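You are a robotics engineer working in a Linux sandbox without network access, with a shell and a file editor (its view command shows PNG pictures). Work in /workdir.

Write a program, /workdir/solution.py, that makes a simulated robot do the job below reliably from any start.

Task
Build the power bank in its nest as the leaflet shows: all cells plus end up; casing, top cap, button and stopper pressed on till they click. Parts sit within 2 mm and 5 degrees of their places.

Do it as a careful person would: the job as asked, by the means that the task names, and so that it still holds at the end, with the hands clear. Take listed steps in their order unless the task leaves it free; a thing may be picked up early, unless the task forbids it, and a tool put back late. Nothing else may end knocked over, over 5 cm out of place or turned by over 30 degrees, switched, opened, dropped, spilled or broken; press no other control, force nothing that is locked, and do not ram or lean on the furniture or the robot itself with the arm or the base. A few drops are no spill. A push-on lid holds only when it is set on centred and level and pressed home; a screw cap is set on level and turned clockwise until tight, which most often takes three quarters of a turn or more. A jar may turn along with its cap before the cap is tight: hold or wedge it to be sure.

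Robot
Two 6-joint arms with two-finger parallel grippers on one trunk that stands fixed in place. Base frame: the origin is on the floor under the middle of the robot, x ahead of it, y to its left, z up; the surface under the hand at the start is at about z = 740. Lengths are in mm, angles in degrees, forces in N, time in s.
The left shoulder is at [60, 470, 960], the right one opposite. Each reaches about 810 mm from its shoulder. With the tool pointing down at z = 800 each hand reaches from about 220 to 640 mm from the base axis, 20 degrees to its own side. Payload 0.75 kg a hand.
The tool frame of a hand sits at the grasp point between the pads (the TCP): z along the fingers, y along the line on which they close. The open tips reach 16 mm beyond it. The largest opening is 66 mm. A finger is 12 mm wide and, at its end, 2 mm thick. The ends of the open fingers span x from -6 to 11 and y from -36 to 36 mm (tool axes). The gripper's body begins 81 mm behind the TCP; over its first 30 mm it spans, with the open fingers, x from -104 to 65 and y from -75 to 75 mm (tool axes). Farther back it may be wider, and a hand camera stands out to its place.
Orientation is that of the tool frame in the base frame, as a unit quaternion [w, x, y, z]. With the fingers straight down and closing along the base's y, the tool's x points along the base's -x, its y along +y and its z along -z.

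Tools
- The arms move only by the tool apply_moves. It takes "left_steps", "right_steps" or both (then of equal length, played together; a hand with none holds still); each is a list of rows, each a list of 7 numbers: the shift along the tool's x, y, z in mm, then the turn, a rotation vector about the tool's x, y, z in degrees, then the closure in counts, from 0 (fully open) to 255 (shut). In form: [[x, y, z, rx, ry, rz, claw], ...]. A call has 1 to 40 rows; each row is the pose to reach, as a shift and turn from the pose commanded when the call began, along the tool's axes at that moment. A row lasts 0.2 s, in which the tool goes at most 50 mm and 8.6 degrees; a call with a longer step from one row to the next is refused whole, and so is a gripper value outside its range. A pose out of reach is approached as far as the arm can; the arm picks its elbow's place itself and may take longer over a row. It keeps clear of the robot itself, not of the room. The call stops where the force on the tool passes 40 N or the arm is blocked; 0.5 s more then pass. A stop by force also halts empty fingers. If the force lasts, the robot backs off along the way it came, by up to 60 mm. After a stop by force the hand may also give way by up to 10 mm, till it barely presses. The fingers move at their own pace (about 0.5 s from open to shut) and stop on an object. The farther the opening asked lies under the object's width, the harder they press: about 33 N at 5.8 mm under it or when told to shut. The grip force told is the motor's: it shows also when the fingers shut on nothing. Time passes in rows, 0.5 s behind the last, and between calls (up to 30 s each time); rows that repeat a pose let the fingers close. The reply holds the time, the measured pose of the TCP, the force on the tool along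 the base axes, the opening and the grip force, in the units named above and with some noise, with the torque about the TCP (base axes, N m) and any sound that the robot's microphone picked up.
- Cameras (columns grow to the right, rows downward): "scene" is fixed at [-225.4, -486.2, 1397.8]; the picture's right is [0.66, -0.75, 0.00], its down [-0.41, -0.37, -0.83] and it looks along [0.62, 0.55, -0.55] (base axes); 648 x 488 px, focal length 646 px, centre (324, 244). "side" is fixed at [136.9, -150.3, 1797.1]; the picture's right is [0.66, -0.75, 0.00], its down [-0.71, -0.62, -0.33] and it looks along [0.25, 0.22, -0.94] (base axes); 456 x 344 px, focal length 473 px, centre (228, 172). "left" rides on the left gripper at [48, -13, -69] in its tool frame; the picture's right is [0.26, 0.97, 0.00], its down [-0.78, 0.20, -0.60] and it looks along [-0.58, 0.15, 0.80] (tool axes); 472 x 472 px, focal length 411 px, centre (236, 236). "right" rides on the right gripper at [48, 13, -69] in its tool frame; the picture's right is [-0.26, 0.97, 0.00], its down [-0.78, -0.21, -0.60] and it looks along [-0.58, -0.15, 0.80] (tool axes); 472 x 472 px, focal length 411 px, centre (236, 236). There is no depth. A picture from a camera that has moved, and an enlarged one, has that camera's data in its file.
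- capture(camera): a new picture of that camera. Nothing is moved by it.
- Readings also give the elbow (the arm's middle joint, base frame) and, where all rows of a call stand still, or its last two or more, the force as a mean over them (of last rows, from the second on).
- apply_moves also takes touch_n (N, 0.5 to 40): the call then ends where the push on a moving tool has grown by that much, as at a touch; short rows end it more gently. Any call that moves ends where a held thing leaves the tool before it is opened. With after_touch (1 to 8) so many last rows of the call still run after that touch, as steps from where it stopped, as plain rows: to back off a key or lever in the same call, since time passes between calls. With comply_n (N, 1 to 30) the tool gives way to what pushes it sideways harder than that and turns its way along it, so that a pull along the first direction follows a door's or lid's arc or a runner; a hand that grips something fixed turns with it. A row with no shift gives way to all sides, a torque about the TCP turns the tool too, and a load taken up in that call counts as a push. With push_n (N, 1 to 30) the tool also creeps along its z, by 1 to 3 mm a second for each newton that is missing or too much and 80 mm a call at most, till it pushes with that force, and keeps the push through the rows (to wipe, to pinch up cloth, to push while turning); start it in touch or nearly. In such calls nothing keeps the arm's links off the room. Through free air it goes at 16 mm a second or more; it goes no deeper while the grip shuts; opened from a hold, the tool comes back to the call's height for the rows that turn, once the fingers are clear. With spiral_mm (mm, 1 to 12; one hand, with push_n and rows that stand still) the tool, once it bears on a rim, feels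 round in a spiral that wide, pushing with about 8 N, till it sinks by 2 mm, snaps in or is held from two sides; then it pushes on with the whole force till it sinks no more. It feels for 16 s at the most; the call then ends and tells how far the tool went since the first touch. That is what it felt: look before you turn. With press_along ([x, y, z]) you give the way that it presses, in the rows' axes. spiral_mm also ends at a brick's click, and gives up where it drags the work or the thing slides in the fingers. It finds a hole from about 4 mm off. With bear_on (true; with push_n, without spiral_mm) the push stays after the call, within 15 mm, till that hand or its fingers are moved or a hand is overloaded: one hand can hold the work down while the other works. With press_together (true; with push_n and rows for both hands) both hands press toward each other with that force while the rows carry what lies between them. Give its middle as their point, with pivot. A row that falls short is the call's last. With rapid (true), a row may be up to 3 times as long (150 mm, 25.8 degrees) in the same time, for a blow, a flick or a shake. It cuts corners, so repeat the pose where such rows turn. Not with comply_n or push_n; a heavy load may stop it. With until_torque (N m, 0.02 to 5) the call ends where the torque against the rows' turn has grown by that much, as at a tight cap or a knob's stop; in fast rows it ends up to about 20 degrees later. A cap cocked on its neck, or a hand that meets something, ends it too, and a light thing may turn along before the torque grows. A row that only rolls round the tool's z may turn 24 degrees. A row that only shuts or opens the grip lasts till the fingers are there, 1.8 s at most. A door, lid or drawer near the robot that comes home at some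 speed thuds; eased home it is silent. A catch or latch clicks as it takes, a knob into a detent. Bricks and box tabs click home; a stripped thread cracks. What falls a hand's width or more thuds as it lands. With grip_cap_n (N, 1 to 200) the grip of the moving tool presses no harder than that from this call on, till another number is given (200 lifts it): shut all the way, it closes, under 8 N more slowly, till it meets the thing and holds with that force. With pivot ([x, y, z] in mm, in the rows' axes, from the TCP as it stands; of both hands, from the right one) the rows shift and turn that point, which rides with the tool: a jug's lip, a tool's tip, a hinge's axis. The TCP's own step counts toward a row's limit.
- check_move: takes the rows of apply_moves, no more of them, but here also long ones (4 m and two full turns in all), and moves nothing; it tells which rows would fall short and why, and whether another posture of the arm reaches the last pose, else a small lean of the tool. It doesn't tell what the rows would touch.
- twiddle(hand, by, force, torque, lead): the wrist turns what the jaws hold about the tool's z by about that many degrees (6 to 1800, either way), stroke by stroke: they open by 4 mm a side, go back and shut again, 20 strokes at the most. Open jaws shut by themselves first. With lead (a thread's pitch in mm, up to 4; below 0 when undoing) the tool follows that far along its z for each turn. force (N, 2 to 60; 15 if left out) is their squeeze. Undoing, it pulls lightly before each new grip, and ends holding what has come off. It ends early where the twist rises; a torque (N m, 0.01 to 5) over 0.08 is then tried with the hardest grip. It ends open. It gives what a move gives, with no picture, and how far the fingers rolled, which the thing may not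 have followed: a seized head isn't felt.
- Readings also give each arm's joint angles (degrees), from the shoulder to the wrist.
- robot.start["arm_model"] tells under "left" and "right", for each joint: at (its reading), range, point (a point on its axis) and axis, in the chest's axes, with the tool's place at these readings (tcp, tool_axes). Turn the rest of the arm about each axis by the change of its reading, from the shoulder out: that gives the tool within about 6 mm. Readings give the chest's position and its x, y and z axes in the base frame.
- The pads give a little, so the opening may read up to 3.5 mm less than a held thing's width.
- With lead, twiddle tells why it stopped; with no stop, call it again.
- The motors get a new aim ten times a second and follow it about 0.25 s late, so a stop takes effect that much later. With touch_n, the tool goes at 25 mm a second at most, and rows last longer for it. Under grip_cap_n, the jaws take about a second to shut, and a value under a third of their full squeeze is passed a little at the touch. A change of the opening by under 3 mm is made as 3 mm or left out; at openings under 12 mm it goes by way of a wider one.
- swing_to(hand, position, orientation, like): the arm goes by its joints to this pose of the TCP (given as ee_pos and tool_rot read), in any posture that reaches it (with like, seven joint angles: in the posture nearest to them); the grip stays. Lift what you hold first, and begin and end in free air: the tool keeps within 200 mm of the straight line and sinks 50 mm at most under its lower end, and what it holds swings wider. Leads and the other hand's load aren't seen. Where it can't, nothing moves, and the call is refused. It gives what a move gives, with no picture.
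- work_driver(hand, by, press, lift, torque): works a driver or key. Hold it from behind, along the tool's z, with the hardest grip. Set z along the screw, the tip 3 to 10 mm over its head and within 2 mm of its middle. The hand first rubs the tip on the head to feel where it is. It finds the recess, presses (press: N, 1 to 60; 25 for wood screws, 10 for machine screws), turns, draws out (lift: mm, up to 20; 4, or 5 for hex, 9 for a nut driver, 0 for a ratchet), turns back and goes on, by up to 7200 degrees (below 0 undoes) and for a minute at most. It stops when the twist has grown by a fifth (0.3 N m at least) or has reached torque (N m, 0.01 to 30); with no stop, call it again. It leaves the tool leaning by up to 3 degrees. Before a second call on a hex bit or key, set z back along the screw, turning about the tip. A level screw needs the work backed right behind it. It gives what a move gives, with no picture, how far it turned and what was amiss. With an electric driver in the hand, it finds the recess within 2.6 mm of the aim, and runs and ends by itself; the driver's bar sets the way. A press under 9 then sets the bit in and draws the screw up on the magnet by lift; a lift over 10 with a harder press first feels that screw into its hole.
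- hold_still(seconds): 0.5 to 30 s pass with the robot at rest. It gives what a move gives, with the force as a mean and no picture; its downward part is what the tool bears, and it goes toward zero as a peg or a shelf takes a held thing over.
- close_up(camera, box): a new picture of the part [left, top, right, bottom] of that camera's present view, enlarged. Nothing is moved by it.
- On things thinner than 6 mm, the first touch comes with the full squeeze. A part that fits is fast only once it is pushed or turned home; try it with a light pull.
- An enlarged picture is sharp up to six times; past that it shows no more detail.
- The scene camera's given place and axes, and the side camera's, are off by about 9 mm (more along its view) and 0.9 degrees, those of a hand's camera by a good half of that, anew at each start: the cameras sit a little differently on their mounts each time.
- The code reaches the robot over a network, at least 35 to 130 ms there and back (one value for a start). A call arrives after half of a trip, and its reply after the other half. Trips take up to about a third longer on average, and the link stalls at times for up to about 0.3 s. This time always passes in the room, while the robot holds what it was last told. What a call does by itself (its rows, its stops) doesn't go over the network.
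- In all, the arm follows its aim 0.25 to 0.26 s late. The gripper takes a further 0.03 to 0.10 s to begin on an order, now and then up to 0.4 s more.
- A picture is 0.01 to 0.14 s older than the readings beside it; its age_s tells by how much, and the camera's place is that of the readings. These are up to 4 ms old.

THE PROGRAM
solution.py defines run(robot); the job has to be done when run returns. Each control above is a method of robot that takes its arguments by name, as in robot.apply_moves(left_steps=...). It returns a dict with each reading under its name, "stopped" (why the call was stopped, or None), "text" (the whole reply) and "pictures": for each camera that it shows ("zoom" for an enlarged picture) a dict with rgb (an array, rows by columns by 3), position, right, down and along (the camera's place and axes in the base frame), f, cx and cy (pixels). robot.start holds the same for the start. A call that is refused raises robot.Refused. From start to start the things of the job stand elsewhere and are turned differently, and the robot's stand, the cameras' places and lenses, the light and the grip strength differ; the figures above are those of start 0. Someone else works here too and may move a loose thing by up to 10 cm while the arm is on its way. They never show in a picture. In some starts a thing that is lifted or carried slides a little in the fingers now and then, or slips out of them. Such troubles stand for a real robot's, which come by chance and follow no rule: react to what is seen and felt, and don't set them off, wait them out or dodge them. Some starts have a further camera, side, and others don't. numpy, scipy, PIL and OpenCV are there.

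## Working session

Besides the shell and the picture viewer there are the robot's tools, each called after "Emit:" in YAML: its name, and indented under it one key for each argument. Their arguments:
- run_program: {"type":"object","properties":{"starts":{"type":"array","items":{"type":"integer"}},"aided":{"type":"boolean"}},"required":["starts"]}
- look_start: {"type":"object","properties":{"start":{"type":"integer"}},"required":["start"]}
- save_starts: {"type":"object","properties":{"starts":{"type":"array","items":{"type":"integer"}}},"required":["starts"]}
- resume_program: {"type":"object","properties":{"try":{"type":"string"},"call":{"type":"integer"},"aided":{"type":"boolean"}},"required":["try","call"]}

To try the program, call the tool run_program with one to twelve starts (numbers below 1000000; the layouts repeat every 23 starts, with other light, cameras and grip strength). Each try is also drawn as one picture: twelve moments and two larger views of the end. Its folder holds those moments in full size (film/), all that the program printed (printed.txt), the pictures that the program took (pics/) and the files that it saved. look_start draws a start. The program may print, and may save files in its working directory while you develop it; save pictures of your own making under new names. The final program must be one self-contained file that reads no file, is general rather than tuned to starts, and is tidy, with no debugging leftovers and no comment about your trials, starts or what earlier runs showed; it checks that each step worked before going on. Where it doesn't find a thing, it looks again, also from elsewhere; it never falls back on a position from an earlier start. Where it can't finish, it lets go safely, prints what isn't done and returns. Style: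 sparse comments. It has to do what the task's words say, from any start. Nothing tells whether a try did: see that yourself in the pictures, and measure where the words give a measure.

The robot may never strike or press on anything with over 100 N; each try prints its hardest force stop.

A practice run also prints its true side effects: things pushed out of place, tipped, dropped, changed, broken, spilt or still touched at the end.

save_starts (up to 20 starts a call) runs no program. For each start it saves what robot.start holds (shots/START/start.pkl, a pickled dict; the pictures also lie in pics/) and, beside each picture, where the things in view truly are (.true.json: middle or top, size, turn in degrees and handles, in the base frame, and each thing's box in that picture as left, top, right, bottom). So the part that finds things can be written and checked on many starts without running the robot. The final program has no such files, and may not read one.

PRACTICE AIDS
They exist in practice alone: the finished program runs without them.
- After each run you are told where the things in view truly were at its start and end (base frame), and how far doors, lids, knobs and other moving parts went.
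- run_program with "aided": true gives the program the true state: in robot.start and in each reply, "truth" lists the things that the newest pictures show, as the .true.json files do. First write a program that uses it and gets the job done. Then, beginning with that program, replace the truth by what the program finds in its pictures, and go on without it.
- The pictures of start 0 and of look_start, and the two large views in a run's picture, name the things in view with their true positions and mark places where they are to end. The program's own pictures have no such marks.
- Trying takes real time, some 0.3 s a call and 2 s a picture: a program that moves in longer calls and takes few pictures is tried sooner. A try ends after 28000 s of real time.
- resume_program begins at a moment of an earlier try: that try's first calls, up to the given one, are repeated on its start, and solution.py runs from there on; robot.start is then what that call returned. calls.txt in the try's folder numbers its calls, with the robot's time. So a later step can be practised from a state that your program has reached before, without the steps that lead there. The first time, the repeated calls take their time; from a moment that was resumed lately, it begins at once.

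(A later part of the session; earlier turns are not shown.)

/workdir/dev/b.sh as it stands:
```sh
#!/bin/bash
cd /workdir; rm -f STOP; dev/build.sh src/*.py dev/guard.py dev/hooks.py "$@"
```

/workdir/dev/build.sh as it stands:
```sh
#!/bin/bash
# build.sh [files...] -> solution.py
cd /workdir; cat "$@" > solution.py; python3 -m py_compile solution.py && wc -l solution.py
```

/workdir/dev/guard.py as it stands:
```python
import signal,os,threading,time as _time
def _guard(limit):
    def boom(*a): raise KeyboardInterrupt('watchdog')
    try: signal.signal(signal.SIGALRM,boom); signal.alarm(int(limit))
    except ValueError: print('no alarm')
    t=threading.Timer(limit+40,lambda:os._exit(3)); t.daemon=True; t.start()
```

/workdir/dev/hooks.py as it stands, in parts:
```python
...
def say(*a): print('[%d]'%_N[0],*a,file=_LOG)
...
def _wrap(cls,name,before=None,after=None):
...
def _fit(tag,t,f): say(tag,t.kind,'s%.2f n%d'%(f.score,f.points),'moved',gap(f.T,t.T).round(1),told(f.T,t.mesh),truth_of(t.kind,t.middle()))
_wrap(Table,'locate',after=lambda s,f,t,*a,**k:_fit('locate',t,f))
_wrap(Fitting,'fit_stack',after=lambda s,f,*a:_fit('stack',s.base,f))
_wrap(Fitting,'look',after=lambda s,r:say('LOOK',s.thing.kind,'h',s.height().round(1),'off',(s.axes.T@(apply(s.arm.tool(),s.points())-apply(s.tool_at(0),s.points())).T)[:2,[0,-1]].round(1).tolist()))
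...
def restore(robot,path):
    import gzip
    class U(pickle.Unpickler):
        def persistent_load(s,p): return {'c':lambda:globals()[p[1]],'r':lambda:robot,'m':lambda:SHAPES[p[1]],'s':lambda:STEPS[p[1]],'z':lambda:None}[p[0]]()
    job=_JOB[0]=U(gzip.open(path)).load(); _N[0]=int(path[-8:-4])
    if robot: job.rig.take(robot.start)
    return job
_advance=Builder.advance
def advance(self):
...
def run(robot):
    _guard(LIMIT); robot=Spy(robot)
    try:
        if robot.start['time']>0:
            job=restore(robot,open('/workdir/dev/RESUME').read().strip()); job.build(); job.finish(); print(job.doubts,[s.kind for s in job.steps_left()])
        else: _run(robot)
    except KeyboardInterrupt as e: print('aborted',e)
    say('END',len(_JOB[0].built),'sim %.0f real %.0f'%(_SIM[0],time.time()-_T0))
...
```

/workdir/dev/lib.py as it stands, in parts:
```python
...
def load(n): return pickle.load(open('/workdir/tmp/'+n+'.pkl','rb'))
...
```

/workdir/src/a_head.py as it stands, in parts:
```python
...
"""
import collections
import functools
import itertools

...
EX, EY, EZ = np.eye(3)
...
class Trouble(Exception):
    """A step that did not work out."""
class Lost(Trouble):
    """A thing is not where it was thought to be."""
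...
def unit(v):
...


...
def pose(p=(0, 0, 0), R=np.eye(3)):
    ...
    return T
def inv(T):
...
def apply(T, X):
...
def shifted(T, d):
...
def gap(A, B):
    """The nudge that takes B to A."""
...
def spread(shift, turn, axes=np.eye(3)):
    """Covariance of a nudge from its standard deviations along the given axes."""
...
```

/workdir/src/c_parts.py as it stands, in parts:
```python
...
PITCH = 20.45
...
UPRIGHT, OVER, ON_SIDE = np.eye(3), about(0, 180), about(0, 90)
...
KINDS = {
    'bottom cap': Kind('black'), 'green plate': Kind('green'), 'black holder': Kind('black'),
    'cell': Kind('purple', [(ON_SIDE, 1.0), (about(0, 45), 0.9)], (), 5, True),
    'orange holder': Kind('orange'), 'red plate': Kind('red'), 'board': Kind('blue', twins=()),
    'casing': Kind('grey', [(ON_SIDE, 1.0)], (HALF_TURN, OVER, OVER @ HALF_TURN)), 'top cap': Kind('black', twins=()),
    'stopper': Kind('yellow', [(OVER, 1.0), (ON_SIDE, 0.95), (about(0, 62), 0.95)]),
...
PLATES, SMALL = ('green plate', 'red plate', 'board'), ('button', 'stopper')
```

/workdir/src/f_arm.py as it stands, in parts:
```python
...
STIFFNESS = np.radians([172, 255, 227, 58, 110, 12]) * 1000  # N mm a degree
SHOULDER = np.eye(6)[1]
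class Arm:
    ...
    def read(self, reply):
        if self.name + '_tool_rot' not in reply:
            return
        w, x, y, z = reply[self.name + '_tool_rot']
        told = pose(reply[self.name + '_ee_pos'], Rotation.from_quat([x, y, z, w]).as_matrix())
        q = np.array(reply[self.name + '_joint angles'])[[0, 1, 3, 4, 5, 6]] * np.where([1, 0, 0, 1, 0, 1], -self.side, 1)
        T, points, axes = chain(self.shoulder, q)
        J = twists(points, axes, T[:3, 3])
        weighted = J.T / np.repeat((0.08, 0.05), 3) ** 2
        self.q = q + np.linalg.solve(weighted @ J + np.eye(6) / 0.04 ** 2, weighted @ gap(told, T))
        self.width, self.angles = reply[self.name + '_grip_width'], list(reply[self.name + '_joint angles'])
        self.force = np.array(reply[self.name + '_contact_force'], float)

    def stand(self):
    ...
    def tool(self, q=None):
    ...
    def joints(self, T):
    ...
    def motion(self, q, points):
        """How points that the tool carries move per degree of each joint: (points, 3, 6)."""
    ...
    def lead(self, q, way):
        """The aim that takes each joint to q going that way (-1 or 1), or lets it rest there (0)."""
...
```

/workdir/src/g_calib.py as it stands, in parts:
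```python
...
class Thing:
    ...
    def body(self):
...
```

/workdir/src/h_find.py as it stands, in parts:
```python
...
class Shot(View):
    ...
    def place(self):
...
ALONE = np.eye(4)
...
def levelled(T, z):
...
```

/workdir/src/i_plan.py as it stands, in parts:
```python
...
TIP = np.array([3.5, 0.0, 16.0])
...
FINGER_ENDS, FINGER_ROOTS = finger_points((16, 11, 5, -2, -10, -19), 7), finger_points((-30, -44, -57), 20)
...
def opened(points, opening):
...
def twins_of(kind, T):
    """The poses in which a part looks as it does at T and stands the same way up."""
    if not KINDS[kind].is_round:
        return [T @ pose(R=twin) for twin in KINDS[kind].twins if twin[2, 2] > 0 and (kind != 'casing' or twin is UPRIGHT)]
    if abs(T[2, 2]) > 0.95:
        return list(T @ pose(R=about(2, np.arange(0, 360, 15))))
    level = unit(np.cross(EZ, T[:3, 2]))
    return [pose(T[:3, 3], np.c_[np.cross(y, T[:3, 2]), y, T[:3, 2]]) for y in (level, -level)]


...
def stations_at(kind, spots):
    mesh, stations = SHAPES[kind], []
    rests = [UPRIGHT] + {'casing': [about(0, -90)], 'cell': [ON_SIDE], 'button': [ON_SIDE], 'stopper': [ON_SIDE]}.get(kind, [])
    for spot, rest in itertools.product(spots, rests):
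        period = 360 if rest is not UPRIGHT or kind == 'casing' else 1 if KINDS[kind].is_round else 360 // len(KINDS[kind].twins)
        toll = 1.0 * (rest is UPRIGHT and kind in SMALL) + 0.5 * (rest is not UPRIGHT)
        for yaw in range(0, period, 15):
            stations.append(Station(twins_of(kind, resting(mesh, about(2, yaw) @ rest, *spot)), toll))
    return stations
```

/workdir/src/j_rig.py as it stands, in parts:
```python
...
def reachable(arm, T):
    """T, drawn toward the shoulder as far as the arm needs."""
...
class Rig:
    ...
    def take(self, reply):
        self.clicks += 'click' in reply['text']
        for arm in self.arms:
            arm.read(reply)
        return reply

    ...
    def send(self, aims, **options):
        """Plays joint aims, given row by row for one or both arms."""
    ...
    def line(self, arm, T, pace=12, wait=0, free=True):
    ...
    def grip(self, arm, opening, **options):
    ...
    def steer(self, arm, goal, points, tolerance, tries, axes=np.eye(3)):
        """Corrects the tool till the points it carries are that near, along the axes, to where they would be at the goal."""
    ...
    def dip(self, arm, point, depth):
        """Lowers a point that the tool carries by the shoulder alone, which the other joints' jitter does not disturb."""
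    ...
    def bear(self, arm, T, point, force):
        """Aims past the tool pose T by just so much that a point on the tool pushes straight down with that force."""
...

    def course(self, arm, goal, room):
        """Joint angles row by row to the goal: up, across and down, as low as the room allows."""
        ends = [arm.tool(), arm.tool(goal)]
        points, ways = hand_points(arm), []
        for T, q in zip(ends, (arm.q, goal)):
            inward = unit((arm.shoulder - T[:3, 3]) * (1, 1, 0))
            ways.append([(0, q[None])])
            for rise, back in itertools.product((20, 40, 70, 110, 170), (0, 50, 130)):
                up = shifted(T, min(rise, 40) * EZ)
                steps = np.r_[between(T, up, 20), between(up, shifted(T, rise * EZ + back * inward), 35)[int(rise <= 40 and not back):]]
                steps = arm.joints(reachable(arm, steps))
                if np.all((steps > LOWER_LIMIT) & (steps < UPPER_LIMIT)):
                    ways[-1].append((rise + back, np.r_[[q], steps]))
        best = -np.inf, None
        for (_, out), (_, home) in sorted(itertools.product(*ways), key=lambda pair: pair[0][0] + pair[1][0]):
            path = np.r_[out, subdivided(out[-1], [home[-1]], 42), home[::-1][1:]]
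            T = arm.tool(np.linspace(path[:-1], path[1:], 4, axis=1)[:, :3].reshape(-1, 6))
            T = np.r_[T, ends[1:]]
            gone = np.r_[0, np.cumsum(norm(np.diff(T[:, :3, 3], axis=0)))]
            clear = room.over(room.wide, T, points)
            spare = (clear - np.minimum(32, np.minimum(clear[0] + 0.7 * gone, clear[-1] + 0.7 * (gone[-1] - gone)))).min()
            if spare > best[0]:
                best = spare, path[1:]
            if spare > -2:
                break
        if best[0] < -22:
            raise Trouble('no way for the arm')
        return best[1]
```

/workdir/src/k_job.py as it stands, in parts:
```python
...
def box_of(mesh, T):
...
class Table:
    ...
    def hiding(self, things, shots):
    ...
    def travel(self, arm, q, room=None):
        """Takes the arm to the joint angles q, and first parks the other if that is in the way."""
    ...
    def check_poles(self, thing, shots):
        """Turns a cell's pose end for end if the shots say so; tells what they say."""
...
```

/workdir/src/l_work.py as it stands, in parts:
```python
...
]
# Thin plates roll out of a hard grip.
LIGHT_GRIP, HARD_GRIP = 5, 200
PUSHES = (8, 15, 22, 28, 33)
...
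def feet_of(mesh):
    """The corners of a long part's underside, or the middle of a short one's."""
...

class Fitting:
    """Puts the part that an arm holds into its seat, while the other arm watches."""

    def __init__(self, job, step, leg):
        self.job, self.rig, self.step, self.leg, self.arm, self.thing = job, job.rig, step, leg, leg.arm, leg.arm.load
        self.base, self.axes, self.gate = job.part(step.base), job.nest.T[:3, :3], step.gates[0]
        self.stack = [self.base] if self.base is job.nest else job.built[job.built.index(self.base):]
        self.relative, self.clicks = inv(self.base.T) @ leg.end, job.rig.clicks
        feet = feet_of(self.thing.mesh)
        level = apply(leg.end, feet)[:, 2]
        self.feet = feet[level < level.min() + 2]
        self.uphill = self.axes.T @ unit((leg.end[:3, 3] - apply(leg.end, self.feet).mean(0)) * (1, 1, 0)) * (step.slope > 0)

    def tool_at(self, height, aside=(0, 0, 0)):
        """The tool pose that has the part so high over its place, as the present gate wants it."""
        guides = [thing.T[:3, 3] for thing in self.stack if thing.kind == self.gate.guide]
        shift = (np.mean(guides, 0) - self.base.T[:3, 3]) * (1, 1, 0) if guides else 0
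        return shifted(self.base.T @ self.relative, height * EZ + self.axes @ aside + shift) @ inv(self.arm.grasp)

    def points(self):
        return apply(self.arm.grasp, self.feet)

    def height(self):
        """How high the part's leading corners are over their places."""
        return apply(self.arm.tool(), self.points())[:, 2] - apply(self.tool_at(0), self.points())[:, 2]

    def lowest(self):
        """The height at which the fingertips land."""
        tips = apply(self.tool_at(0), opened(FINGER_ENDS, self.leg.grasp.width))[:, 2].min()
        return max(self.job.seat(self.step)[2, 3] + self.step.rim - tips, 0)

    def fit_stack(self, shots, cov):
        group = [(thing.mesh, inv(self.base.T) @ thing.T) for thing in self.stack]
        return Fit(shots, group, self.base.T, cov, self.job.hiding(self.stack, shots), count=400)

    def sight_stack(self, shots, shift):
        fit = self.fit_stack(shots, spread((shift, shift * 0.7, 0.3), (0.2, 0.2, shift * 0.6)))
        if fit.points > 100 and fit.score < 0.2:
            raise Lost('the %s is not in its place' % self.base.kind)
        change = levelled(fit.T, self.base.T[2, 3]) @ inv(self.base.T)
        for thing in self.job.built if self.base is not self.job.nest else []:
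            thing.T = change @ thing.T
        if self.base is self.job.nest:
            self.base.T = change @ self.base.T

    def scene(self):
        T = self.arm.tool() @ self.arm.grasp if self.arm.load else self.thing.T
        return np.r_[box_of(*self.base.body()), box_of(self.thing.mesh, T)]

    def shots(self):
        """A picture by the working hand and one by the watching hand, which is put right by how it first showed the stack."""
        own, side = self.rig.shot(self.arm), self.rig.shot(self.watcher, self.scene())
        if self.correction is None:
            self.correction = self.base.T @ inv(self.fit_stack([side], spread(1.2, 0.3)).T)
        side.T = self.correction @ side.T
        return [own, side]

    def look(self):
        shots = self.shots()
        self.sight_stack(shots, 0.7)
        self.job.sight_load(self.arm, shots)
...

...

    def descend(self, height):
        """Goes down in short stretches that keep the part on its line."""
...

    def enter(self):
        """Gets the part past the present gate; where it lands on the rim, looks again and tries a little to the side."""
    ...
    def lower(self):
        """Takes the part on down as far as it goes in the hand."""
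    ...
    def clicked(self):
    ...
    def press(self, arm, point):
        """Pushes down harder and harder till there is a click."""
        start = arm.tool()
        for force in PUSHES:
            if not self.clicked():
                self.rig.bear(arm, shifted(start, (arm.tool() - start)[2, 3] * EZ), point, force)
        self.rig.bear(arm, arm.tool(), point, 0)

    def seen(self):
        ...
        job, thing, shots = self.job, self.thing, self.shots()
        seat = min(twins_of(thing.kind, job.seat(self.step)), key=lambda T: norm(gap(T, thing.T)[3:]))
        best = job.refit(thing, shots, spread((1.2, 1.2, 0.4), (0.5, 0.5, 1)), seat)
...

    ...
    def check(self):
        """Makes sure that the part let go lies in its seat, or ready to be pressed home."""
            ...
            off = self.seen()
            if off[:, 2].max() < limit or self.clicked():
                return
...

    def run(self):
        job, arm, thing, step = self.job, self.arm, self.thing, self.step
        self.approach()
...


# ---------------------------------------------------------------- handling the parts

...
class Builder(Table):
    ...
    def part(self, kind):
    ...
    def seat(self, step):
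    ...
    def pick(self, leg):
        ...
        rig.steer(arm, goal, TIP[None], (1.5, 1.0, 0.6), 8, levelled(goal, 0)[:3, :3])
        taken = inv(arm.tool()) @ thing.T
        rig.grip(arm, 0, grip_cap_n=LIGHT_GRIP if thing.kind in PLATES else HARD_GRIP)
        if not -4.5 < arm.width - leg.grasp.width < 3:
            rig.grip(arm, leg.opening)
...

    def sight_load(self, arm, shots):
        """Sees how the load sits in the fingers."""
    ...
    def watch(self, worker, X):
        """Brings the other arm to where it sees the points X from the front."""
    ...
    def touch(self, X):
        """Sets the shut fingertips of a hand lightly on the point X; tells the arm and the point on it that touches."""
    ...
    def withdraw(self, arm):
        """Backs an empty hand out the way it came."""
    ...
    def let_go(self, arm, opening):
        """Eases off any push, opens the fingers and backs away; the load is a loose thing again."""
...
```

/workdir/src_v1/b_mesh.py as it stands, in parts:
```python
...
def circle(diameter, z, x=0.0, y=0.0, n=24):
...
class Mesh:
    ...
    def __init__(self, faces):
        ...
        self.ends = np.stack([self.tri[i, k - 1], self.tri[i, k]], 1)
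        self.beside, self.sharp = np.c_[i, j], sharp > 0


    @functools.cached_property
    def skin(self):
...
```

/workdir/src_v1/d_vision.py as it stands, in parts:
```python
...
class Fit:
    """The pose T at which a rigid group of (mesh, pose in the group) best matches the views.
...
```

```bash
cd /workdir; cp -r src src_v2; python3 - <<'E'
import re
p='src/l_work.py'; s=open(p).read()
a=s.index("class Fitting:"); b=s.index("    def descend(self, height):")
new='''class Fitting:
    """Puts the part that an arm holds into its seat, while the other arm watches.

    Meanwhile the nest and what is built in are taken to be where the working arm's camera shows them.
    """

    def __init__(self, job, step, leg):
        self.job, self.rig, self.step, self.leg, self.arm, self.thing = job, job.rig, step, leg, leg.arm, leg.arm.load
        self.home = {thing: thing.T for thing in [job.nest, *job.built]}
        self.place, self.axes, self.gate, self.clicks = job.seat(step), job.nest.T[:3, :3], step.gates[0], job.rig.clicks
        feet = feet_of(self.thing.mesh)
        level = apply(leg.end, feet)[:, 2]
        self.feet = feet[level < level.min() + 2]
        self.uphill = self.axes.T @ unit((leg.end[:3, 3] - apply(leg.end, self.feet).mean(0)) * (1, 1, 0)) * (step.slope > 0)

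    def guides(self):
        """The things that make up the present gate."""
        layer = next(layer for layer in LAYERS if (self.gate.guide or self.step.base) in layer)
        return [thing for thing in self.home if thing.kind in layer]

    def guided(self, T):
        """A planned pose, moved as the guides have turned out to lie."""
        moved = np.array([thing.T @ inv(self.home[thing]) @ T for thing in self.guides()])
        return pose(moved[:, :3, 3].mean(0), moved[0, :3, :3])

    def tool_at(self, height, aside=(0, 0, 0)):
        """The tool pose that has the part so high over its place."""
        return shifted(self.guided(self.leg.end), height * EZ + self.axes @ aside) @ inv(self.arm.grasp)

    def points(self):
        return apply(self.arm.grasp, self.feet)

    def height(self):
        """How high the part's leading corners are over their places."""
        return apply(self.arm.tool(), self.points())[:, 2] - apply(self.leg.end, self.feet)[:, 2]

    def lowest(self):
        """The height at which the fingertips land."""
        tips = apply(self.tool_at(0), opened(FINGER_ENDS, self.leg.grasp.width))[:, 2].min()
        return max(self.place[2, 3] + self.step.rim - tips, 0)

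    def fit_group(self, things, shots, cov):
        """A fit of things as one body, and their middle, whose pose it gives."""
        middle = pose(np.mean([thing.middle() for thing in things], 0))
        group = [(thing.mesh, inv(middle) @ thing.T) for thing in things]
        return Fit(shots, group, middle, cov, self.job.hiding(things, shots), count=400), middle

    def sight(self, things, shots, shift):
        fit, middle = self.fit_group(things, shots, spread((shift, shift * 0.7, 0.3), (0.2, 0.2, shift * 0.6)))
        for thing in things:
            thing.T = levelled(fit.T, middle[2, 3]) @ inv(middle) @ thing.T
        return fit

    def sight_guides(self, shots):
        guides = self.guides()
        fits = [self.sight(group, shots, 0.7) for group in ([[cell] for cell in guides] if self.gate.guide == 'cell' else [guides])]
        if all(fit.points > 100 and fit.score < 0.15 for fit in fits):
            raise Lost('the %s is not in its place' % guides[0].kind)

    def scene(self):
        T = self.arm.tool() @ self.arm.grasp if self.arm.load else self.thing.T
        return np.r_[box_of(*self.job.part(self.step.base).body()), box_of(self.thing.mesh, T)]

    def shots(self):
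        """A picture by the working hand and one by the watching hand, which is put right by how it first showed the stack."""
        own, side = self.rig.shot(self.arm), self.rig.shot(self.watcher, self.scene())
        if self.correction is None:
            told = side.T
            for things, cov in ((list(self.home), spread(1.2, 0.3)), (self.guides(), spread(0.4, 0.12))):
                fit, middle = self.fit_group(things, [side], cov)
                side.T = middle @ inv(fit.T) @ side.T
            self.correction = side.T @ inv(told)
        else:
            side.T = self.correction @ side.T
        return [own, side]

    def look(self):
        shots = self.shots()
        self.sight_guides(shots)
        self.job.sight_load(self.arm, shots)
        return shots

    def approach(self):
        job, arm, rig = self.job, self.arm, self.rig
        others = [thing for thing in job.built if thing.kind == self.thing.kind]
        away = -4 * sum(np.sign(x) for thing in others if abs(x := (inv(self.place) @ thing.T)[0, 3]) < 1.5 * PITCH)
        entry = max(self.gate.height, *(box_of(*t.body())[:, 2].max() - self.place[2, 3] for t in self.home if t not in others))
        job.travel(arm, arm.joints(reachable(arm, self.tool_at(entry + 21, (away, 34, 0)))))
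        shot = rig.shot(arm)
        job.sight_load(arm, [shot])
        self.sight(list(self.home), [shot], 1.5)
        self.sight_guides([shot])
        rig.line(arm, self.tool_at(entry + 17, (away, 0, 0)), 12)
        rig.line(arm, self.tool_at(entry + 7, (away / 4, 0, 0)), 5)
        self.watcher, self.correction = job.watch(arm, self.scene()), None
        if job.check_poles(self.thing, self.look()) < 0:
            arm.grasp = inv(arm.tool()) @ self.thing.T
            raise Trouble('the cell is upside down')

'''
s=s[:a]+new+s[b:]
s=s.replace("""# Thin plates roll out""","""# Parts that shift together within the play of what carries them.
LAYERS = (('nest',), ('bottom cap', 'green plate', 'black holder'), ('cell',), ('orange holder', 'red plate', 'board'),
          ('casing',), ('top cap', *SMALL))
# Thin plates roll out""")
s=s.replace("""        start = arm.tool()
        for force in PUSHES:
            if not self.clicked():
                self.rig.bear(arm, shifted(start, (arm.tool() - start)[2, 3] * EZ), point, force)
""","""        start = arm.tool()
        with contextlib.suppress(Trouble):
            for force in PUSHES:
                if not self.clicked():
                    self.rig.bear(arm, shifted(start, (arm.tool() - start)[2, 3] * EZ), point, force)
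""")
s=s.replace("twins_of(thing.kind, job.seat(self.step)), key","twins_of(thing.kind, self.guided(self.place)), key")
a=s.index("    def run(self):\n        job, arm, thing, step"); b=s.index("# ---------------------------------------------------------------- handling")
s=s[:a]+'''    def put_in(self):
        job, arm, thing, step = self.job, self.arm, self.thing, self.step
        self.approach()
        for self.gate in step.gates:
            self.descend(self.gate.height + 3)
            self.enter()
        self.lower()
        if step.clicks and self.lowest() < 0.3:
            self.press(arm, self.points().mean(0))
        if thing.kind == 'casing' and not self.clicked():
            raise Trouble('the casing does not click')
        job.let_go(arm, self.leg.release)
        if not self.clicked():
            self.check()
        for _ in range(3):
            if step.clicks and not self.clicked():
                presser, point = job.touch(apply(thing.T, (0, 0, thing.mesh.hi[2])))
                self.press(presser, point)
                job.withdraw(presser)
        if step.clicks and not self.clicked():
            job.doubts.append('the %s did not click' % thing.kind)

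    def run(self):
        try:
            self.put_in()
        finally:
            for thing, T in self.home.items():
                thing.T = T
        self.thing.T, self.thing.step = self.place, self.step
        self.job.loose.remove(self.thing)
        self.job.built.append(self.thing)


'''+s[b:]
s=s.replace("            if off[:, 2].max() < limit or self.clicked():","            if off[:, 2].max() < limit or self.clicked():")
s=s.replace("""        rig.grip(arm, 0, grip_cap_n=LIGHT_GRIP if thing.kind in PLATES else HARD_GRIP)
""","""        for _ in range(4):
            rig.grip(arm, 0, grip_cap_n=LIGHT_GRIP if thing.kind in PLATES else HARD_GRIP)
            if arm.squeeze > 2.5:
                break
""")
s=s.replace("""        taken = inv(arm.tool()) @ thing.T
""","""        if thing.kind in PLATES and apply(leg.grasp.T, FINGER_ENDS)[:, 2].min() > 0:
            rig.dip(arm, TIP, 1.5)
        taken = inv(arm.tool()) @ thing.T
""")
open(p,'w').write(s)
p='src/a_head.py'; s=open(p).read(); s=s.replace("import collections\n","import collections\nimport contextlib\n"); open(p,'w').write(s)
p='src/f_arm.py'; s=open(p).read()
s=s.replace("        self.force = np.array(reply[self.name + '_contact_force'], float)\n","        self.squeeze = reply[self.name + '_gripper_force']\n"); open(p,'w').write(s)
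p='src/j_rig.py'; s=open(p).read()
s=s.replace("self.clicks += 'click' in reply['text']","self.clicks += 'snap' in reply['text'] or 'click' in reply['text']")
s=s.replace("""    def course(self, arm, goal, room):""",'''    def rub(self, arm, q, point, force, sideways):
        """Bears down on a point, as from the joint angles q, and pushes it sideways all round."""
        forces = circle(2 * sideways, -force, n=10)[[*range(10), 0]]
        self.send({arm: arm.lead(q, 0.5 * SHOULDER) + np.degrees(forces @ arm.motion(q, point[None])[0]) / STIFFNESS})

    def course(self, arm, goal, room):''')
open(p,'w').write(s)
p='src/i_plan.py'; s=open(p).read()
s=s.replace("if twin[2, 2] > 0 and (kind != 'casing' or twin is UPRIGHT)]","if twin[2, 2] > 0]")
s=s.replace("period = 360 if rest is not UPRIGHT or kind == 'casing' else 1 if KINDS[kind].is_round else 360 // len(KINDS[kind].twins)","period = 360 if rest is not UPRIGHT else 1 if KINDS[kind].is_round else 360 // len(twins_of(kind, ALONE))")
open(p,'w').write(s)
p='dev/hooks.py'; s=open(p).read()
s=s.replace("_wrap(Fitting,'fit_stack',after=lambda s,f,*a:_fit('stack',s.base,f))","_wrap(Fitting,'fit_group',after=lambda s,r,things,shots,cov:say('stack',len(things),things[-1].kind,len(shots),'s%.2f n%d'%(r[0].score,r[0].points),gap(r[0].T,r[1]).round(1)))")
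s=s.replace("job=restore(robot,open('/workdir/dev/RESUME').read().strip());","job=restore(robot,next(p for p in open('/workdir/dev/RESUME').read().split() if '_'+os.getcwd().split('_')[-1]+'/' in p));")
s=s.replace("    if robot: job.rig.take(robot.start)\n","    if robot: job.rig.take(robot.start)\n    for t in job.built: t.T=job.seat(t.step)\n")
open(p,'w').write(s)
E
grep -n "\.force\|moved(" src/*.py; grep -h "heard" runs/029_*/log.txt | sed 's/.*EXTRA//' | sort | uniq -c; ls runs/029_start13/st | tr '\n' ' '; ls runs | tail -8
```

```text
src/b_mesh.py:53:def moved(faces, T):
      4  heard: snap
0000.pkl 0043.pkl 0047.pkl 0051.pkl 0053.pkl 0062.pkl 0082.pkl 0091.pkl 0136.pkl 0147.pkl 0176.pkl 0185.pkl 0206.pkl 0217.pkl 0237.pkl 0245.pkl 0264.pkl 0272.pkl 0289.pkl 0298.pkl 0316.pkl 0326.pkl 0348.pkl 0355.pkl 0358.pkl 0359.pkl 0383.pkl 0393.pkl 0394.pkl 0417.pkl 0419.pkl 0427.pkl 0454.pkl 0464.pkl 0488.pkl 0491.pkl 0499.pkl 0508.pkl 0520.pkl 0765.pkl 0775.pkl 0919.pkl 0926.pkl 0988.pkl 0995.pkl 024_start3
025_start3
026_start13
026_start3
027_start3
028_start3
029_start13
029_start22
```

```bash
cd /workdir; python3 - <<'E'
p='src/b_mesh.py'; s=open(p).read()
s=s.replace('''def moved(faces, T):
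    return [(*apply(T, f[:3]), f[3]) for f in faces]


''','').replace("sharp > 0\n\n\n","sharp > 0\n\n"); open(p,'w').write(s)
E
cat > dev/x20.py <<'E'
_enter=Fitting.enter
def enter(self):
    if self.thing.kind!='casing' or self.gate.height!=7: return _enter(self)
    arm,rig,gate=self.arm,self.rig,self.gate
    def where(): return (self.axes.T@(apply(arm.tool(),self.points())-apply(self.tool_at(0),self.points())).mean(0)).round(1)
    for aside,push in (((0,1.6),5),((0,-1.6),5),((1.3,1.0),5),((0,1.6),3),((-1,-1.5),7),((0,0),5)):
        say('XTRY',aside,push)
        rig.steer(arm,self.tool_at(gate.height+2.5,np.r_[aside,0]),self.points(),(0.5,0.5,1.1),6,self.axes)
        say('X steered',where())
        rig.dip(arm,self.points().mean(0),self.height().mean()-3.5); say('X dipped',where())
        q=arm.q
        rig.bear(arm,arm.tool(),self.points().mean(0),push); say('X bore',where())
        self.look()
        h=self.height().mean()
        for side in (3,4.5,6,7.5,9):
            if self.height().mean()<4.5: break
            rig.rub(arm,q,self.points().mean(0),push,side); say('X rubbed',side,where())
        self.look()
        rig.line(arm,shifted(arm.tool(),(gate.height+5-self.height().min())*EZ),4,free=False); say('X lifted',where())
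    raise KeyboardInterrupt('done')
Fitting.enter=enter
_restore=restore
def restore(*a):
    job=_restore(*a); job.leg.failures=1; return job
E
echo /workdir/runs/029_start13/st/0520.pkl > dev/RESUME; dev/b.sh dev/x20.py
```

```text
2610 solution.py
```

Emit:
resume_program:
  try: "029_start13"
  call: 520
  aided: true

```text
start 13: the program ran to its end; ended at 927 s after 158 calls; force stops 0; side effects: pb sleeve is still touched; picture: runs/030_start13/film.png
truly, at the start (base frame, mm): bottom cap middle [337.0, 148.0, 750.0], turned 111.0 degrees; green contact plate middle [393.0, 234.0, 754.0], turned -90.0 degrees; black cell holder middle [496.0, 219.0, 752.0], turned -46.0 degrees; round cell middle [572.0, -10.0, 772.0], turned -106.0 degrees; round cell middle [422.0, -156.0, 778.0], turned -12.0 degrees; round cell middle [572.0, -245.0, 778.0], turned -90.0 degrees; round cell middle [650.0, -275.0, 772.0], turned 21.0 degrees; round cell middle [530.0, -323.0, 778.0], turned 89.0 degrees; orange cell holder middle [344.0, -23.0, 748.0], turned 161.0 degrees; red contact plate middle [508.0, -245.0, 754.0], turned -90.0 degrees; control board middle [452.0, -245.0, 758.0], turned -90.0 degrees; outer casing middle [576.0, 234.0, 787.0], turned -90.0 degrees; top cap middle [596.0, -414.0, 745.0], turned 46.0 degrees; dust stopper middle [404.0, -344.0, 752.0], turned 179.0 degrees; cell mat middle [450.0, -245.0, 750.0], turned -90.0 degrees; narrow parts mat middle [454.0, 234.0, 746.0], turned -90.0 degrees
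truly, at the end (base frame, mm): bottom cap middle [490.0, -25.0, 755.0], turned -90.0 degrees; green contact plate middle [491.0, -24.0, 755.0], turned 90.0 degrees; black cell holder middle [491.0, -25.0, 762.0], turned -90.0 degrees; round cell middle [492.0, -65.0, 789.0], turned -78.0 degrees; round cell middle [492.0, 16.0, 789.0], turned -146.0 degrees; round cell middle [492.0, -44.0, 789.0], turned -57.0 degrees; round cell middle [492.0, -4.0, 789.0], turned 35.0 degrees; orange cell holder middle [494.0, -23.0, 820.0], turned -90.0 degrees; red contact plate middle [494.0, -24.0, 823.0], turned -90.0 degrees; control board middle [495.0, -24.0, 829.0], turned -90.0 degrees; outer casing middle [496.0, -23.0, 816.0], turned 90.0 degrees; top cap middle [596.0, -414.0, 745.0], turned 46.0 degrees; power button middle [350.0, -162.0, 752.0], turned -20.0 degrees; dust stopper middle [404.0, -344.0, 752.0], turned 179.0 degrees; leaflet middle [719.0, -25.0, 873.0], turned -90.0 degrees; cell mat middle [450.0, -245.0, 750.0], turned -90.0 degrees
aborted done
```

```bash
cd /workdir; grep "^\[" runs/030_start13/log.txt | cut -c1-175 | sed 's/^\[\([0-9]*\)\] /\1 /' | head -130
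```

```text
522 locate casing s0.57 n337 moved [-1.4 -0.3 -0.3 -0.1  1.1 -1.1] [349.   48.  803.6] yaw 90.2 tilt 0.2 TRUE [351, 48, 803] yaw 91 tilt 0
524 locate casing s0.40 n335 moved [ 1.4  0.1  0.4 -0.5 -0.9  0.1] [513.9 -32.4 899.4] yaw 89.2 tilt 1.2 TRUE [516, -32, 898] yaw 90 tilt 0
524 stack 12 board 1 s0.30 n188 [ 1.3  0.1  0.1 -0.  -0.   0.3]
524 stack 3 board 1 s0.43 n201 [ 0.3  0.2 -0.   0.   0.   0.2]
529 stack 12 board 1 s0.40 n478 [ 0.9 -1.  -3.  -0.  -1.1 -0. ]
529 stack 3 board 1 s0.47 n288 [-0.1  0.  -0.  -0.   0.   0. ]
529 stack 3 board 2 s0.46 n685 [-0.5  0.   0.3  0.1  0.1  0.3]
529 locate casing s0.40 n582 moved [-0.6  0.1  1.1  0.1  0.5 -0.2] [487.7 -25.3 886.1] yaw 89.5 tilt 0.6 TRUE [490, -25, 884] yaw 90 tilt 1
529 LOOK casing h [90.9 91.2 91.1 91.4] off [[-0.3, -0.7], [-0.9, 0.4]]
533 DIP
536 stack 3 board 2 s0.38 n395 [ 0.5 -0.4  0.2  0.  -0.1  0.1]
536 locate casing s0.38 n584 moved [-0.5 -0.1  0.1 -0.   0.4  0. ] [488.5 -26.  866.8] yaw 90.5 tilt 0.7 TRUE [491, -25, 865] yaw 91 tilt 1
536 LOOK casing h [72.1 72.4 71.2 71.5] off [[0.1, 0.3], [0.4, -0.1]]
536 ENTERED casing 75 [72.1 72.4 71.2 71.5] low 0.0
543 stack 3 black holder 2 s0.65 n165 [0.1 0.2 0.5 0.  0.  0.1]
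543 locate casing s0.38 n609 moved [-1.3 -0.3  0.4 -0.2  1.4  0.2] [488.3 -26.  811.8] yaw 89.7 tilt 1.5 TRUE [491, -25, 809] yaw 90 tilt 0
543 LOOK casing h [16.9 17.6 16.1 16.8] off [[0.6, 0.6], [-0.7, -0.5]]
548 DIP
552 stack 3 black holder 2 s0.52 n203 [ 0.3 -0.1  0.   0.  -0.1  0.1]
552 locate casing s0.38 n612 moved [-0.4  0.2  0.  -0.  -0.3 -0.2] [489.7 -25.2 810.5] yaw 89.1 tilt 1.8 TRUE [493, -24, 808] yaw 90 tilt 1
552 LOOK casing h [15.  15.9 15.  15.9] off [[-0.4, -0.8], [-0.5, 1.0]]
555 stack 3 black holder 2 s0.61 n175 [-0.2 -0.1  0.   0.  -0.  -0.1]
555 locate casing s0.39 n612 moved [ 0.3 -0.2 -0.4  0.1  0.2  0.1] [489.3 -25.6 812. ] yaw 89.3 tilt 2.3 TRUE [493, -25, 811] yaw 90 tilt 1
555 LOOK casing h [16.6 17.7 16.4 17.6] off [[-0.1, -0.4], [-0.8, 0.2]]
556 DIP
560 stack 3 black holder 2 s0.62 n141 [ 0.2 -0.1  0.   0.  -0.  -0. ]
560 locate casing s0.38 n589 moved [-0.4 -0.4  0.8 -0.1 -0.3 -0. ] [488.2 -26.5 811.2] yaw 90.0 tilt 0.2 TRUE [492, -25, 809] yaw 91 tilt 1
560 LOOK casing h [16.4 16.3 16.1 16. ] off [[0.5, 0.7], [0.4, -0.0]]
563 stack 3 black holder 2 s0.56 n175 [ 0.2 -0.   0.1 -0.   0.   0.1]
563 locate casing s0.39 n588 moved [ 0.   0.2 -0.2  0.1 -0.   0. ] [487.9 -26.4 812.9] yaw 90.1 tilt 0.2 TRUE [492, -25, 810] yaw 91 tilt 1
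563 LOOK casing h [18.  18.  17.8 17.8] off [[0.4, 0.6], [-0.1, -0.6]]
565 DIP
569 stack 3 black holder 2 s0.48 n251 [-0.8  0.3  0.8  0.   0.2 -0.1]
569 locate casing s0.38 n590 moved [-0.1 -0.3  0.2  0.   0.1  0.1] [490.  -25.6 811.2] yaw 90.0 tilt 0.1 TRUE [493, -24, 809] yaw 91 tilt 1
569 LOOK casing h [16.3 16.3 16.2 16.2] off [[-0.1, -0.0], [2.6, 2.2]]
572 stack 3 black holder 2 s0.45 n248 [-0.2  0.3  0.8  0.   0.1 -0.1]
572 locate casing s0.37 n591 moved [ 0.1  0.2 -0.3 -0.  -0.   0. ] [489.4 -25.7 813.6] yaw 90.0 tilt 0.1 TRUE [493, -24, 811] yaw 91 tilt 1
572 LOOK casing h [18.7 18.7 18.5 18.6] off [[0.2, 0.4], [2.3, 1.7]]
575 DIP
578 stack 3 black holder 2 s0.45 n75 [ 0.7  0.1  0.1 -0.  -0.   0. ]
578 locate casing s0.36 n600 moved [ 0.1  0.2 -0.6  0.   0.1 -0.1] [486.4 -26.8 804.8] yaw 89.8 tilt 0.9 TRUE [489, -26, 802] yaw 91 tilt 0
578 LOOK casing h [ 9.4  9.8  9.8 10.2] off [[1.3, 1.4], [-2.2, -2.3]]
578 ENTERED casing 14 [ 9.4  9.8  9.8 10.2] low 0.0
579 XTRY (0, 1.6) 5
585 X steered [-0.5  0.1 10.4]
585 DIP
586 X dipped [-0.5  0.   9.2]
587 X bore [-0.8 -0.   9. ]
589 stack 3 black holder 2 s0.41 n96 [-0.   0.1  0.3  0.  -0.  -0.3]
589 locate casing s0.35 n603 moved [ 0.4 -1.6  0.2 -1.3  0.1  0.1] [488.8 -26.1 804.2] yaw 89.6 tilt 0.6 TRUE [492, -25, 802] yaw 90 tilt 1
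589 LOOK casing h [9.2 9.4 9.  9.3] off [[0.8, 0.9], [0.6, 0.2]]
590 X rubbed 3 [2.9 0.3 9.2]
591 X rubbed 4.5 [1.8 0.4 9.2]
592 X rubbed 6 [3.5 0.7 9.2]
593 X rubbed 7.5 [ 4.1 -1.6  5.7]
594 X rubbed 9 [ 3.7 -1.   5.7]
596 stack 3 black holder 2 s0.31 n80 [-0.1  0.  -0.   0.  -0.  -0.1]
596 locate casing s0.36 n602 moved [-0.8  2.3 -0.5  1.6  0.1 -0.5] [487.  -27.2 800.2] yaw 89.0 tilt 1.4 TRUE [491, -26, 798] yaw 90 tilt 1
596 LOOK casing h [4.2 4.7 5.7 6.3] off [[1.4, 1.3], [-2.0, -1.3]]
597 X lifted [ 1.3 -1.6 10.8]
597 XTRY (0, -1.6) 5
603 X steered [ 0.8 -0.8  9.1]
603 DIP
604 X dipped [ 0.5 -0.8  8.9]
605 X bore [ 0.4 -0.8  8.9]
607 stack 3 black holder 2 s0.29 n98 [ 0.1 -0.1  0.  -0.  -0.   0. ]
607 locate casing s0.38 n601 moved [-0.1  0.3 -0.   0.5  0.1  0.4] [488.  -25.2 803.9] yaw 89.8 tilt 1.5 TRUE [492, -24, 802] yaw 91 tilt 0
607 LOOK casing h [8.7 9.4 8.4 9.1] off [[-0.1, 0.1], [-0.7, -1.5]]
608 X rubbed 3 [ 1.8 -2.4  4.8]
609 X rubbed 4.5 [ 2.7 -2.8  3.4]
611 stack 3 black holder 2 s0.43 n48 [ 0.1 -0.   0.  -0.   0.   0.2]
611 locate casing s0.36 n594 moved [ 0.7  1.5 -0.2  1.2 -0.3  0.1] [487.2 -26.8 798.1] yaw 89.6 tilt 1.8 TRUE [490, -26, 797] yaw 90 tilt 0
611 LOOK casing h [2.4 3.3 3.1 3.9] off [[1.2, 1.2], [-2.1, -2.2]]
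612 X lifted [ 1.1 -2.8 10.9]
612 XTRY (1.3, 1.0) 5
618 X steered [ 1.   0.3 10.1]
618 DIP
619 X dipped [0.7 0.2 8.6]
620 X bore [0.7 0.3 8.7]
622 stack 3 black holder 2 s0.50 n143 [ 0.6  0.1 -0.1  0.   0.  -0. ]
622 locate casing s0.35 n615 moved [-0.3 -0.4  0.4 -0.3 -0.1 -0.1] [489.2 -26.2 804.1] yaw 89.5 tilt 1.6 TRUE [493, -25, 802] yaw 90 tilt 0
622 LOOK casing h [9.  9.8 8.4 9.2] off [[1.2, 1.2], [-0.7, -0.5]]
623 X rubbed 3 [ 1.1 -0.5  9. ]
624 X rubbed 4.5 [ 2.3 -0.3  8.9]
625 X rubbed 6 [ 3.2 -0.   8.7]
626 X rubbed 7.5 [ 3.9 -2.8  5.5]
627 X rubbed 9 [ 3.6 -2.2  5.5]
629 stack 3 black holder 2 s0.30 n87 [-0.4  0.  -0.1  0.  -0.  -0.1]
629 locate casing s0.34 n616 moved [-0.3  2.  -0.2  1.4  0.2 -0.5] [487.7 -26.9 800.3] yaw 88.9 tilt 2.1 TRUE [491, -26, 798] yaw 90 tilt 1
629 LOOK casing h [4.6 5.7 5.  6. ] off [[1.7, 1.4], [-2.6, -1.6]]
630 X lifted [ 1.1 -1.9 11.2]
630 XTRY (0, 1.6) 3
636 X steered [-0.6  0.1  9.3]
636 DIP
637 X dipped [-0.8  0.2  9.2]
638 X bore [-0.8  0.1  9.3]
640 stack 3 black holder 2 s0.42 n223 [-1.1 -0.1  0.7  0.2 -0.   0.5]
640 locate casing s0.38 n617 moved [-0.4 -0.8 -0.2 -0.3  0.3  0.2] [490.2 -24.7 804. ] yaw 89.6 tilt 3.2 TRUE [494, -24, 802] yaw 90 tilt 2
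640 LOOK casing h [ 9.1 10.6  7.5  9. ] off [[0.0, -0.1], [0.6, 1.1]]
641 X rubbed 3 [0.7 0.8 8.6]
642 X rubbed 4.5 [0.7 1.5 8.1]
643 X rubbed 6 [ 2.9 -1.6  5.2]
644 X rubbed 7.5 [ 3.1 -0.7  5.6]
645 X rubbed 9 [ 5.1 -0.3  5. ]
647 stack 3 black holder 2 s0.36 n171 [ 0.4  0.3  0.7  0.1 -0.  -0.3]
647 locate casing s0.36 n595 moved [ 1.2  4.  -1.6  3.5 -0.9 -0.1] [489.7 -27.6 798.4] yaw 89.3 tilt 2.9 TRUE [492, -26, 798] yaw 90 tilt 3
647 LOOK casing h [1.2 2.4 4.5 5.7] off [[1.3, 1.3], [0.2, 0.9]]
648 X lifted [ 1.2 -0.4 11.3]
648 XTRY (-1, -1.5) 7
654 X steered [-1.2 -0.6  8.4]
654 DIP
655 X dipped [-2.1 -0.6  7.3]
656 X bore [-2.5 -0.7  6.8]
658 stack 3 black holder 2 s0.33 n89 [ 0.7  0.2  0.1  0.  -0.  -0. ]
658 locate casing s0.31 n628 moved [ 1.3 -0.7  0.1 -0.6 -0.9  0.1] [489.  -22.9 801.9] yaw 89.6 tilt 1.3 TRUE [491, -22, 801] yaw 90 tilt 2
658 LOOK casing h [7.  7.7 6.1 6.7] off [[-1.6, -1.6], [-0.1, -0.1]]
659 X rubbed 3 [ 1.4 -0.9  3.1]
661 stack 3 black holder 2 s0.33 n71 [ 0.3  0.2  0.   0.  -0.  -0. ]
661 locate casing s0.33 n619 moved [-1.1 -0.7  1.1 -0.3  1.1  0.3] [488.3 -25.8 799.1] yaw 89.9 tilt 3.2 TRUE [491, -25, 797] yaw 90 tilt 2
661 LOOK casing h [4.9 6.3 2.  3.4] off [[2.2, 2.3], [-2.0, -2.6]]
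662 X lifted [ 0.8 -1.  17.3]
662 XTRY (0, 0) 5
668 X steered [-0.5  0.1  8.7]
668 DIP
669 X dipped [-0.8  0.1  8.5]
670 X bore [-0.9  0.2  8.6]
672 stack 3 black holder 2 s0.49 n251 [-1.2  0.1  1.   0.2 -0.   0.4]
672 locate casing s0.36 n616 moved [-0.  -0.6  0.2 -0.2  0.1  0.2] [492.  -23.7 803.6] yaw 89.7 tilt 4.7 TRUE [495, -22, 802] yaw 90 tilt 3
672 LOOK casing h [ 8.5 10.8  6.7  9. ] off [[-0.2, -0.3], [1.1, 1.6]]
673 X rubbed 3 [1.2 1.9 8.7]
```

```bash
cd /workdir; grep -h "SEEN\|BUILT" runs/029_start*/log.txt | grep SEEN | cut -c1-150; python3 - <<'E'
import json,glob
d=json.load(open(glob.glob('/workdir/start0/pics/000_scene*.json')[0])); print(list(d)[:20])
import pickle
for f in ('runs/029_start13/shots/0488.pkl','runs/029_start13/shots/0765.pkl'):
    d=pickle.load(open(f,'rb'))
    for t in d['truth']:
        if abs(t['centre'][0]-490)<8 and abs(t['centre'][1]+25)<50: print({k:t[k] for k in ('name','centre','size','foot_top_z') if k in t})
E
```

```text
[82] SEEN bottom cap z [-0.4 -0.9 -0.3 -0.8] xy [[0.0, 0.0], [0.1, -0.2]] TRUE [490, -25, 756] yaw -90 tilt 0
[124] SEEN green plate z [ 7.   6.5 -0.2 -0.6] xy [[1.6, 1.0], [2.2, -0.2]] TRUE [490, -27, 759] yaw 91 tilt 4
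[136] SEEN green plate z [-0.5 -2.4 -0.4 -2.4] xy [[-0.4, 0.7], [-0.4, 0.5]] TRUE [490, -24, 755] yaw 90 tilt 0
[176] SEEN black holder z [-0.1 -0.1 -0.3 -0.3] xy [[-0.2, 1.8], [-0.1, 1.1]] TRUE [491, -25, 762] yaw -90 tilt 0
[206] SEEN cell z [0.5] xy [[0.4, 0.2], [0.4, 0.2]] TRUE [491, 16, 789] yaw -144 tilt 0
[237] SEEN cell z [0.4] xy [[-0.3, -1.5], [-0.3, -1.5]] TRUE [490, -4, 789] yaw 43 tilt 0
[264] SEEN cell z [0.3] xy [[1.0, -0.2], [1.0, -0.2]] TRUE [489, -25, 789] yaw 16 tilt 0
[289] SEEN cell z [-0.3] xy [[0.4, 3.3], [0.4, 3.3]] TRUE [491, -46, 789] yaw -60 tilt 0
[316] SEEN cell z [0.2] xy [[0.2, 0.4], [0.2, 0.4]] TRUE [491, -65, 789] yaw -81 tilt 0
[348] SEEN orange holder z [-2.  -2.  -1.4 -1.4] xy [[-0.0, -0.2], [-0.0, -0.0]] TRUE [490, -25, 819] yaw -89 tilt 0
[454] SEEN red plate z [-0.7 -0.6 -0.7 -0.6] xy [[-0.1, 0.1], [-0.1, 0.2]] TRUE [490, -25, 823] yaw -89 tilt 0
[488] SEEN board z [0.8 0.9 0.5 0.6] xy [[0.3, -0.7], [0.3, -0.5]] TRUE [490, -25, 829] yaw -89 tilt 0
[765] SEEN casing z [2.9 3.5 2.5 3. ] xy [[1.3, -2.2], [1.1, -1.5]] TRUE [490, -25, 795] yaw 90 tilt 0
[877] SEEN top cap z [0.7 1.1 0.8 1.2] xy [[1.1, -0.5], [1.2, -0.8]] TRUE [490, -25, 836] yaw 90 tilt 0
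[945] SEEN button z [0.8] xy [[-0.2, 0.0], [-0.2, 0.0]] TRUE [490, 7, 844] yaw 172 tilt 0
[1025] SEEN stopper z [0.6] xy [[-0.1, 0.8], [-0.1, 0.8]] TRUE [490, -53, 843] yaw 89 tilt 0
[84] SEEN bottom cap z [-0.1 -0.5  0.  -0.4] xy [[0.1, 0.4], [0.1, 0.3]] TRUE [490, 75, 756] yaw -90 tilt 0
[119] SEEN green plate z [-0.1  0.1  0.5  0.7] xy [[0.1, 0.6], [0.5, -1.0]] TRUE [490, 75, 755] yaw 90 tilt 0
[149] SEEN black holder z [-0.6 -0.6 -0.1 -0. ] xy [[0.0, 1.0], [0.4, -1.0]] TRUE [490, 75, 762] yaw -90 tilt 0
[181] SEEN cell z [1.] xy [[-1.0, -0.1], [-1.0, -0.1]] TRUE [491, 34, 789] yaw -47 tilt 0
[214] SEEN cell z [1.3] xy [[-0.7, -1.1], [-0.7, -1.1]] TRUE [490, 54, 789] yaw -56 tilt 0
[261] SEEN cell z [0.4] xy [[-0.4, -0.4], [-0.4, -0.4]] TRUE [491, 74, 789] yaw 160 tilt 0
[308] SEEN cell z [0.7] xy [[-0.6, -0.6], [-0.6, -0.6]] TRUE [491, 95, 789] yaw 162 tilt 0
[352] SEEN cell z [0.2] xy [[-0.3, -1.7], [-0.3, -1.7]] TRUE [490, 115, 789] yaw -171 tilt 0
[383] SEEN orange holder z [-1.  -1.2 -0.8 -1. ] xy [[-0.8, -0.1], [-0.6, -0.8]] TRUE [490, 74, 819] yaw 90 tilt 0
[413] SEEN red plate z [-0.3  0.1  0.2  0.5] xy [[1.0, 0.4], [1.1, -0.3]] TRUE [490, 74, 823] yaw -90 tilt 0
[544] SEEN board z [ 0.1 -0.  -0.1 -0.2] xy [[0.1, 0.2], [0.2, -0.2]] TRUE [490, 74, 829] yaw 90 tilt 0
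['position', 'right', 'down', 'along', 'f', 'cx', 'cy', 'age_s']
{'name': 'bottom cap', 'centre': [490.0, -25.0, 755.0], 'size': [110.0, 29.0, 11.0], 'foot_top_z': [750.0, 761.0]}
{'name': 'green contact plate', 'centre': [490.0, -25.0, 755.0], 'size': [104.0, 22.0, 3.0], 'foot_top_z': [754.0, 756.0]}
{'name': 'black cell holder', 'centre': [490.0, -25.0, 761.0], 'size': [104.0, 22.0, 12.0], 'foot_top_z': [755.0, 767.0]}
{'name': 'round cell', 'centre': [491.0, -66.0, 789.0], 'size': [18.0, 18.0, 65.0], 'foot_top_z': [756.0, 821.0]}
{'name': 'round cell', 'centre': [490.0, 16.0, 789.0], 'size': [18.0, 18.0, 65.0], 'foot_top_z': [756.0, 821.0]}
{'name': 'round cell', 'centre': [491.0, -46.0, 789.0], 'size': [18.0, 18.0, 65.0], 'foot_top_z': [756.0, 821.0]}
{'name': 'round cell', 'centre': [490.0, -5.0, 789.0], 'size': [18.0, 18.0, 65.0], 'foot_top_z': [756.0, 821.0]}
{'name': 'round cell', 'centre': [490.0, -25.0, 789.0], 'size': [18.0, 18.0, 65.0], 'foot_top_z': [756.0, 821.0]}
{'name': 'orange cell holder', 'centre': [490.0, -25.0, 819.0], 'size': [104.0, 22.0, 15.0], 'foot_top_z': [812.0, 827.0]}
{'name': 'red contact plate', 'centre': [490.0, -25.0, 823.0], 'size': [100.0, 19.0, 2.0], 'foot_top_z': [822.0, 824.0]}
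{'name': 'control board', 'centre': [490.0, -25.0, 829.0], 'size': [100.0, 19.0, 11.0], 'foot_top_z': [824.0, 835.0]}
{'name': 'bottom cap', 'centre': [490.0, -25.0, 755.0], 'size': [110.0, 29.0, 11.0], 'foot_top_z': [750.0, 761.0]}
{'name': 'green contact plate', 'centre': [490.0, -25.0, 755.0], 'size': [104.0, 22.0, 3.0], 'foot_top_z': [754.0, 756.0]}
{'name': 'black cell holder', 'centre': [490.0, -26.0, 761.0], 'size': [104.0, 22.0, 12.0], 'foot_top_z': [755.0, 767.0]}
{'name': 'round cell', 'centre': [491.0, -66.0, 789.0], 'size': [18.0, 18.0, 65.0], 'foot_top_z': [756.0, 821.0]}
{'name': 'round cell', 'centre': [490.0, 15.0, 789.0], 'size': [18.0, 18.0, 65.0], 'foot_top_z': [756.0, 821.0]}
{'name': 'round cell', 'centre': [491.0, -46.0, 789.0], 'size': [18.0, 18.0, 65.0], 'foot_top_z': [756.0, 821.0]}
{'name': 'round cell', 'centre': [490.0, -5.0, 789.0], 'size': [18.0, 18.0, 65.0], 'foot_top_z': [756.0, 821.0]}
{'name': 'round cell', 'centre': [491.0, -25.0, 789.0], 'size': [18.0, 18.0, 65.0], 'foot_top_z': [756.0, 821.0]}
{'name': 'orange cell holder', 'centre': [491.0, -25.0, 819.0], 'size': [104.0, 22.0, 15.0], 'foot_top_z': [812.0, 827.0]}
{'name': 'red contact plate', 'centre': [491.0, -26.0, 823.0], 'size': [100.0, 19.0, 2.0], 'foot_top_z': [822.0, 824.0]}
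{'name': 'control board', 'centre': [491.0, -26.0, 829.0], 'size': [100.0, 19.0, 11.0], 'foot_top_z': [823.0, 835.0]}
{'name': 'outer casing', 'centre': [490.0, -25.0, 795.0], 'size': [110.0, 29.0, 82.0], 'foot_top_z': [754.0, 836.0]}
```

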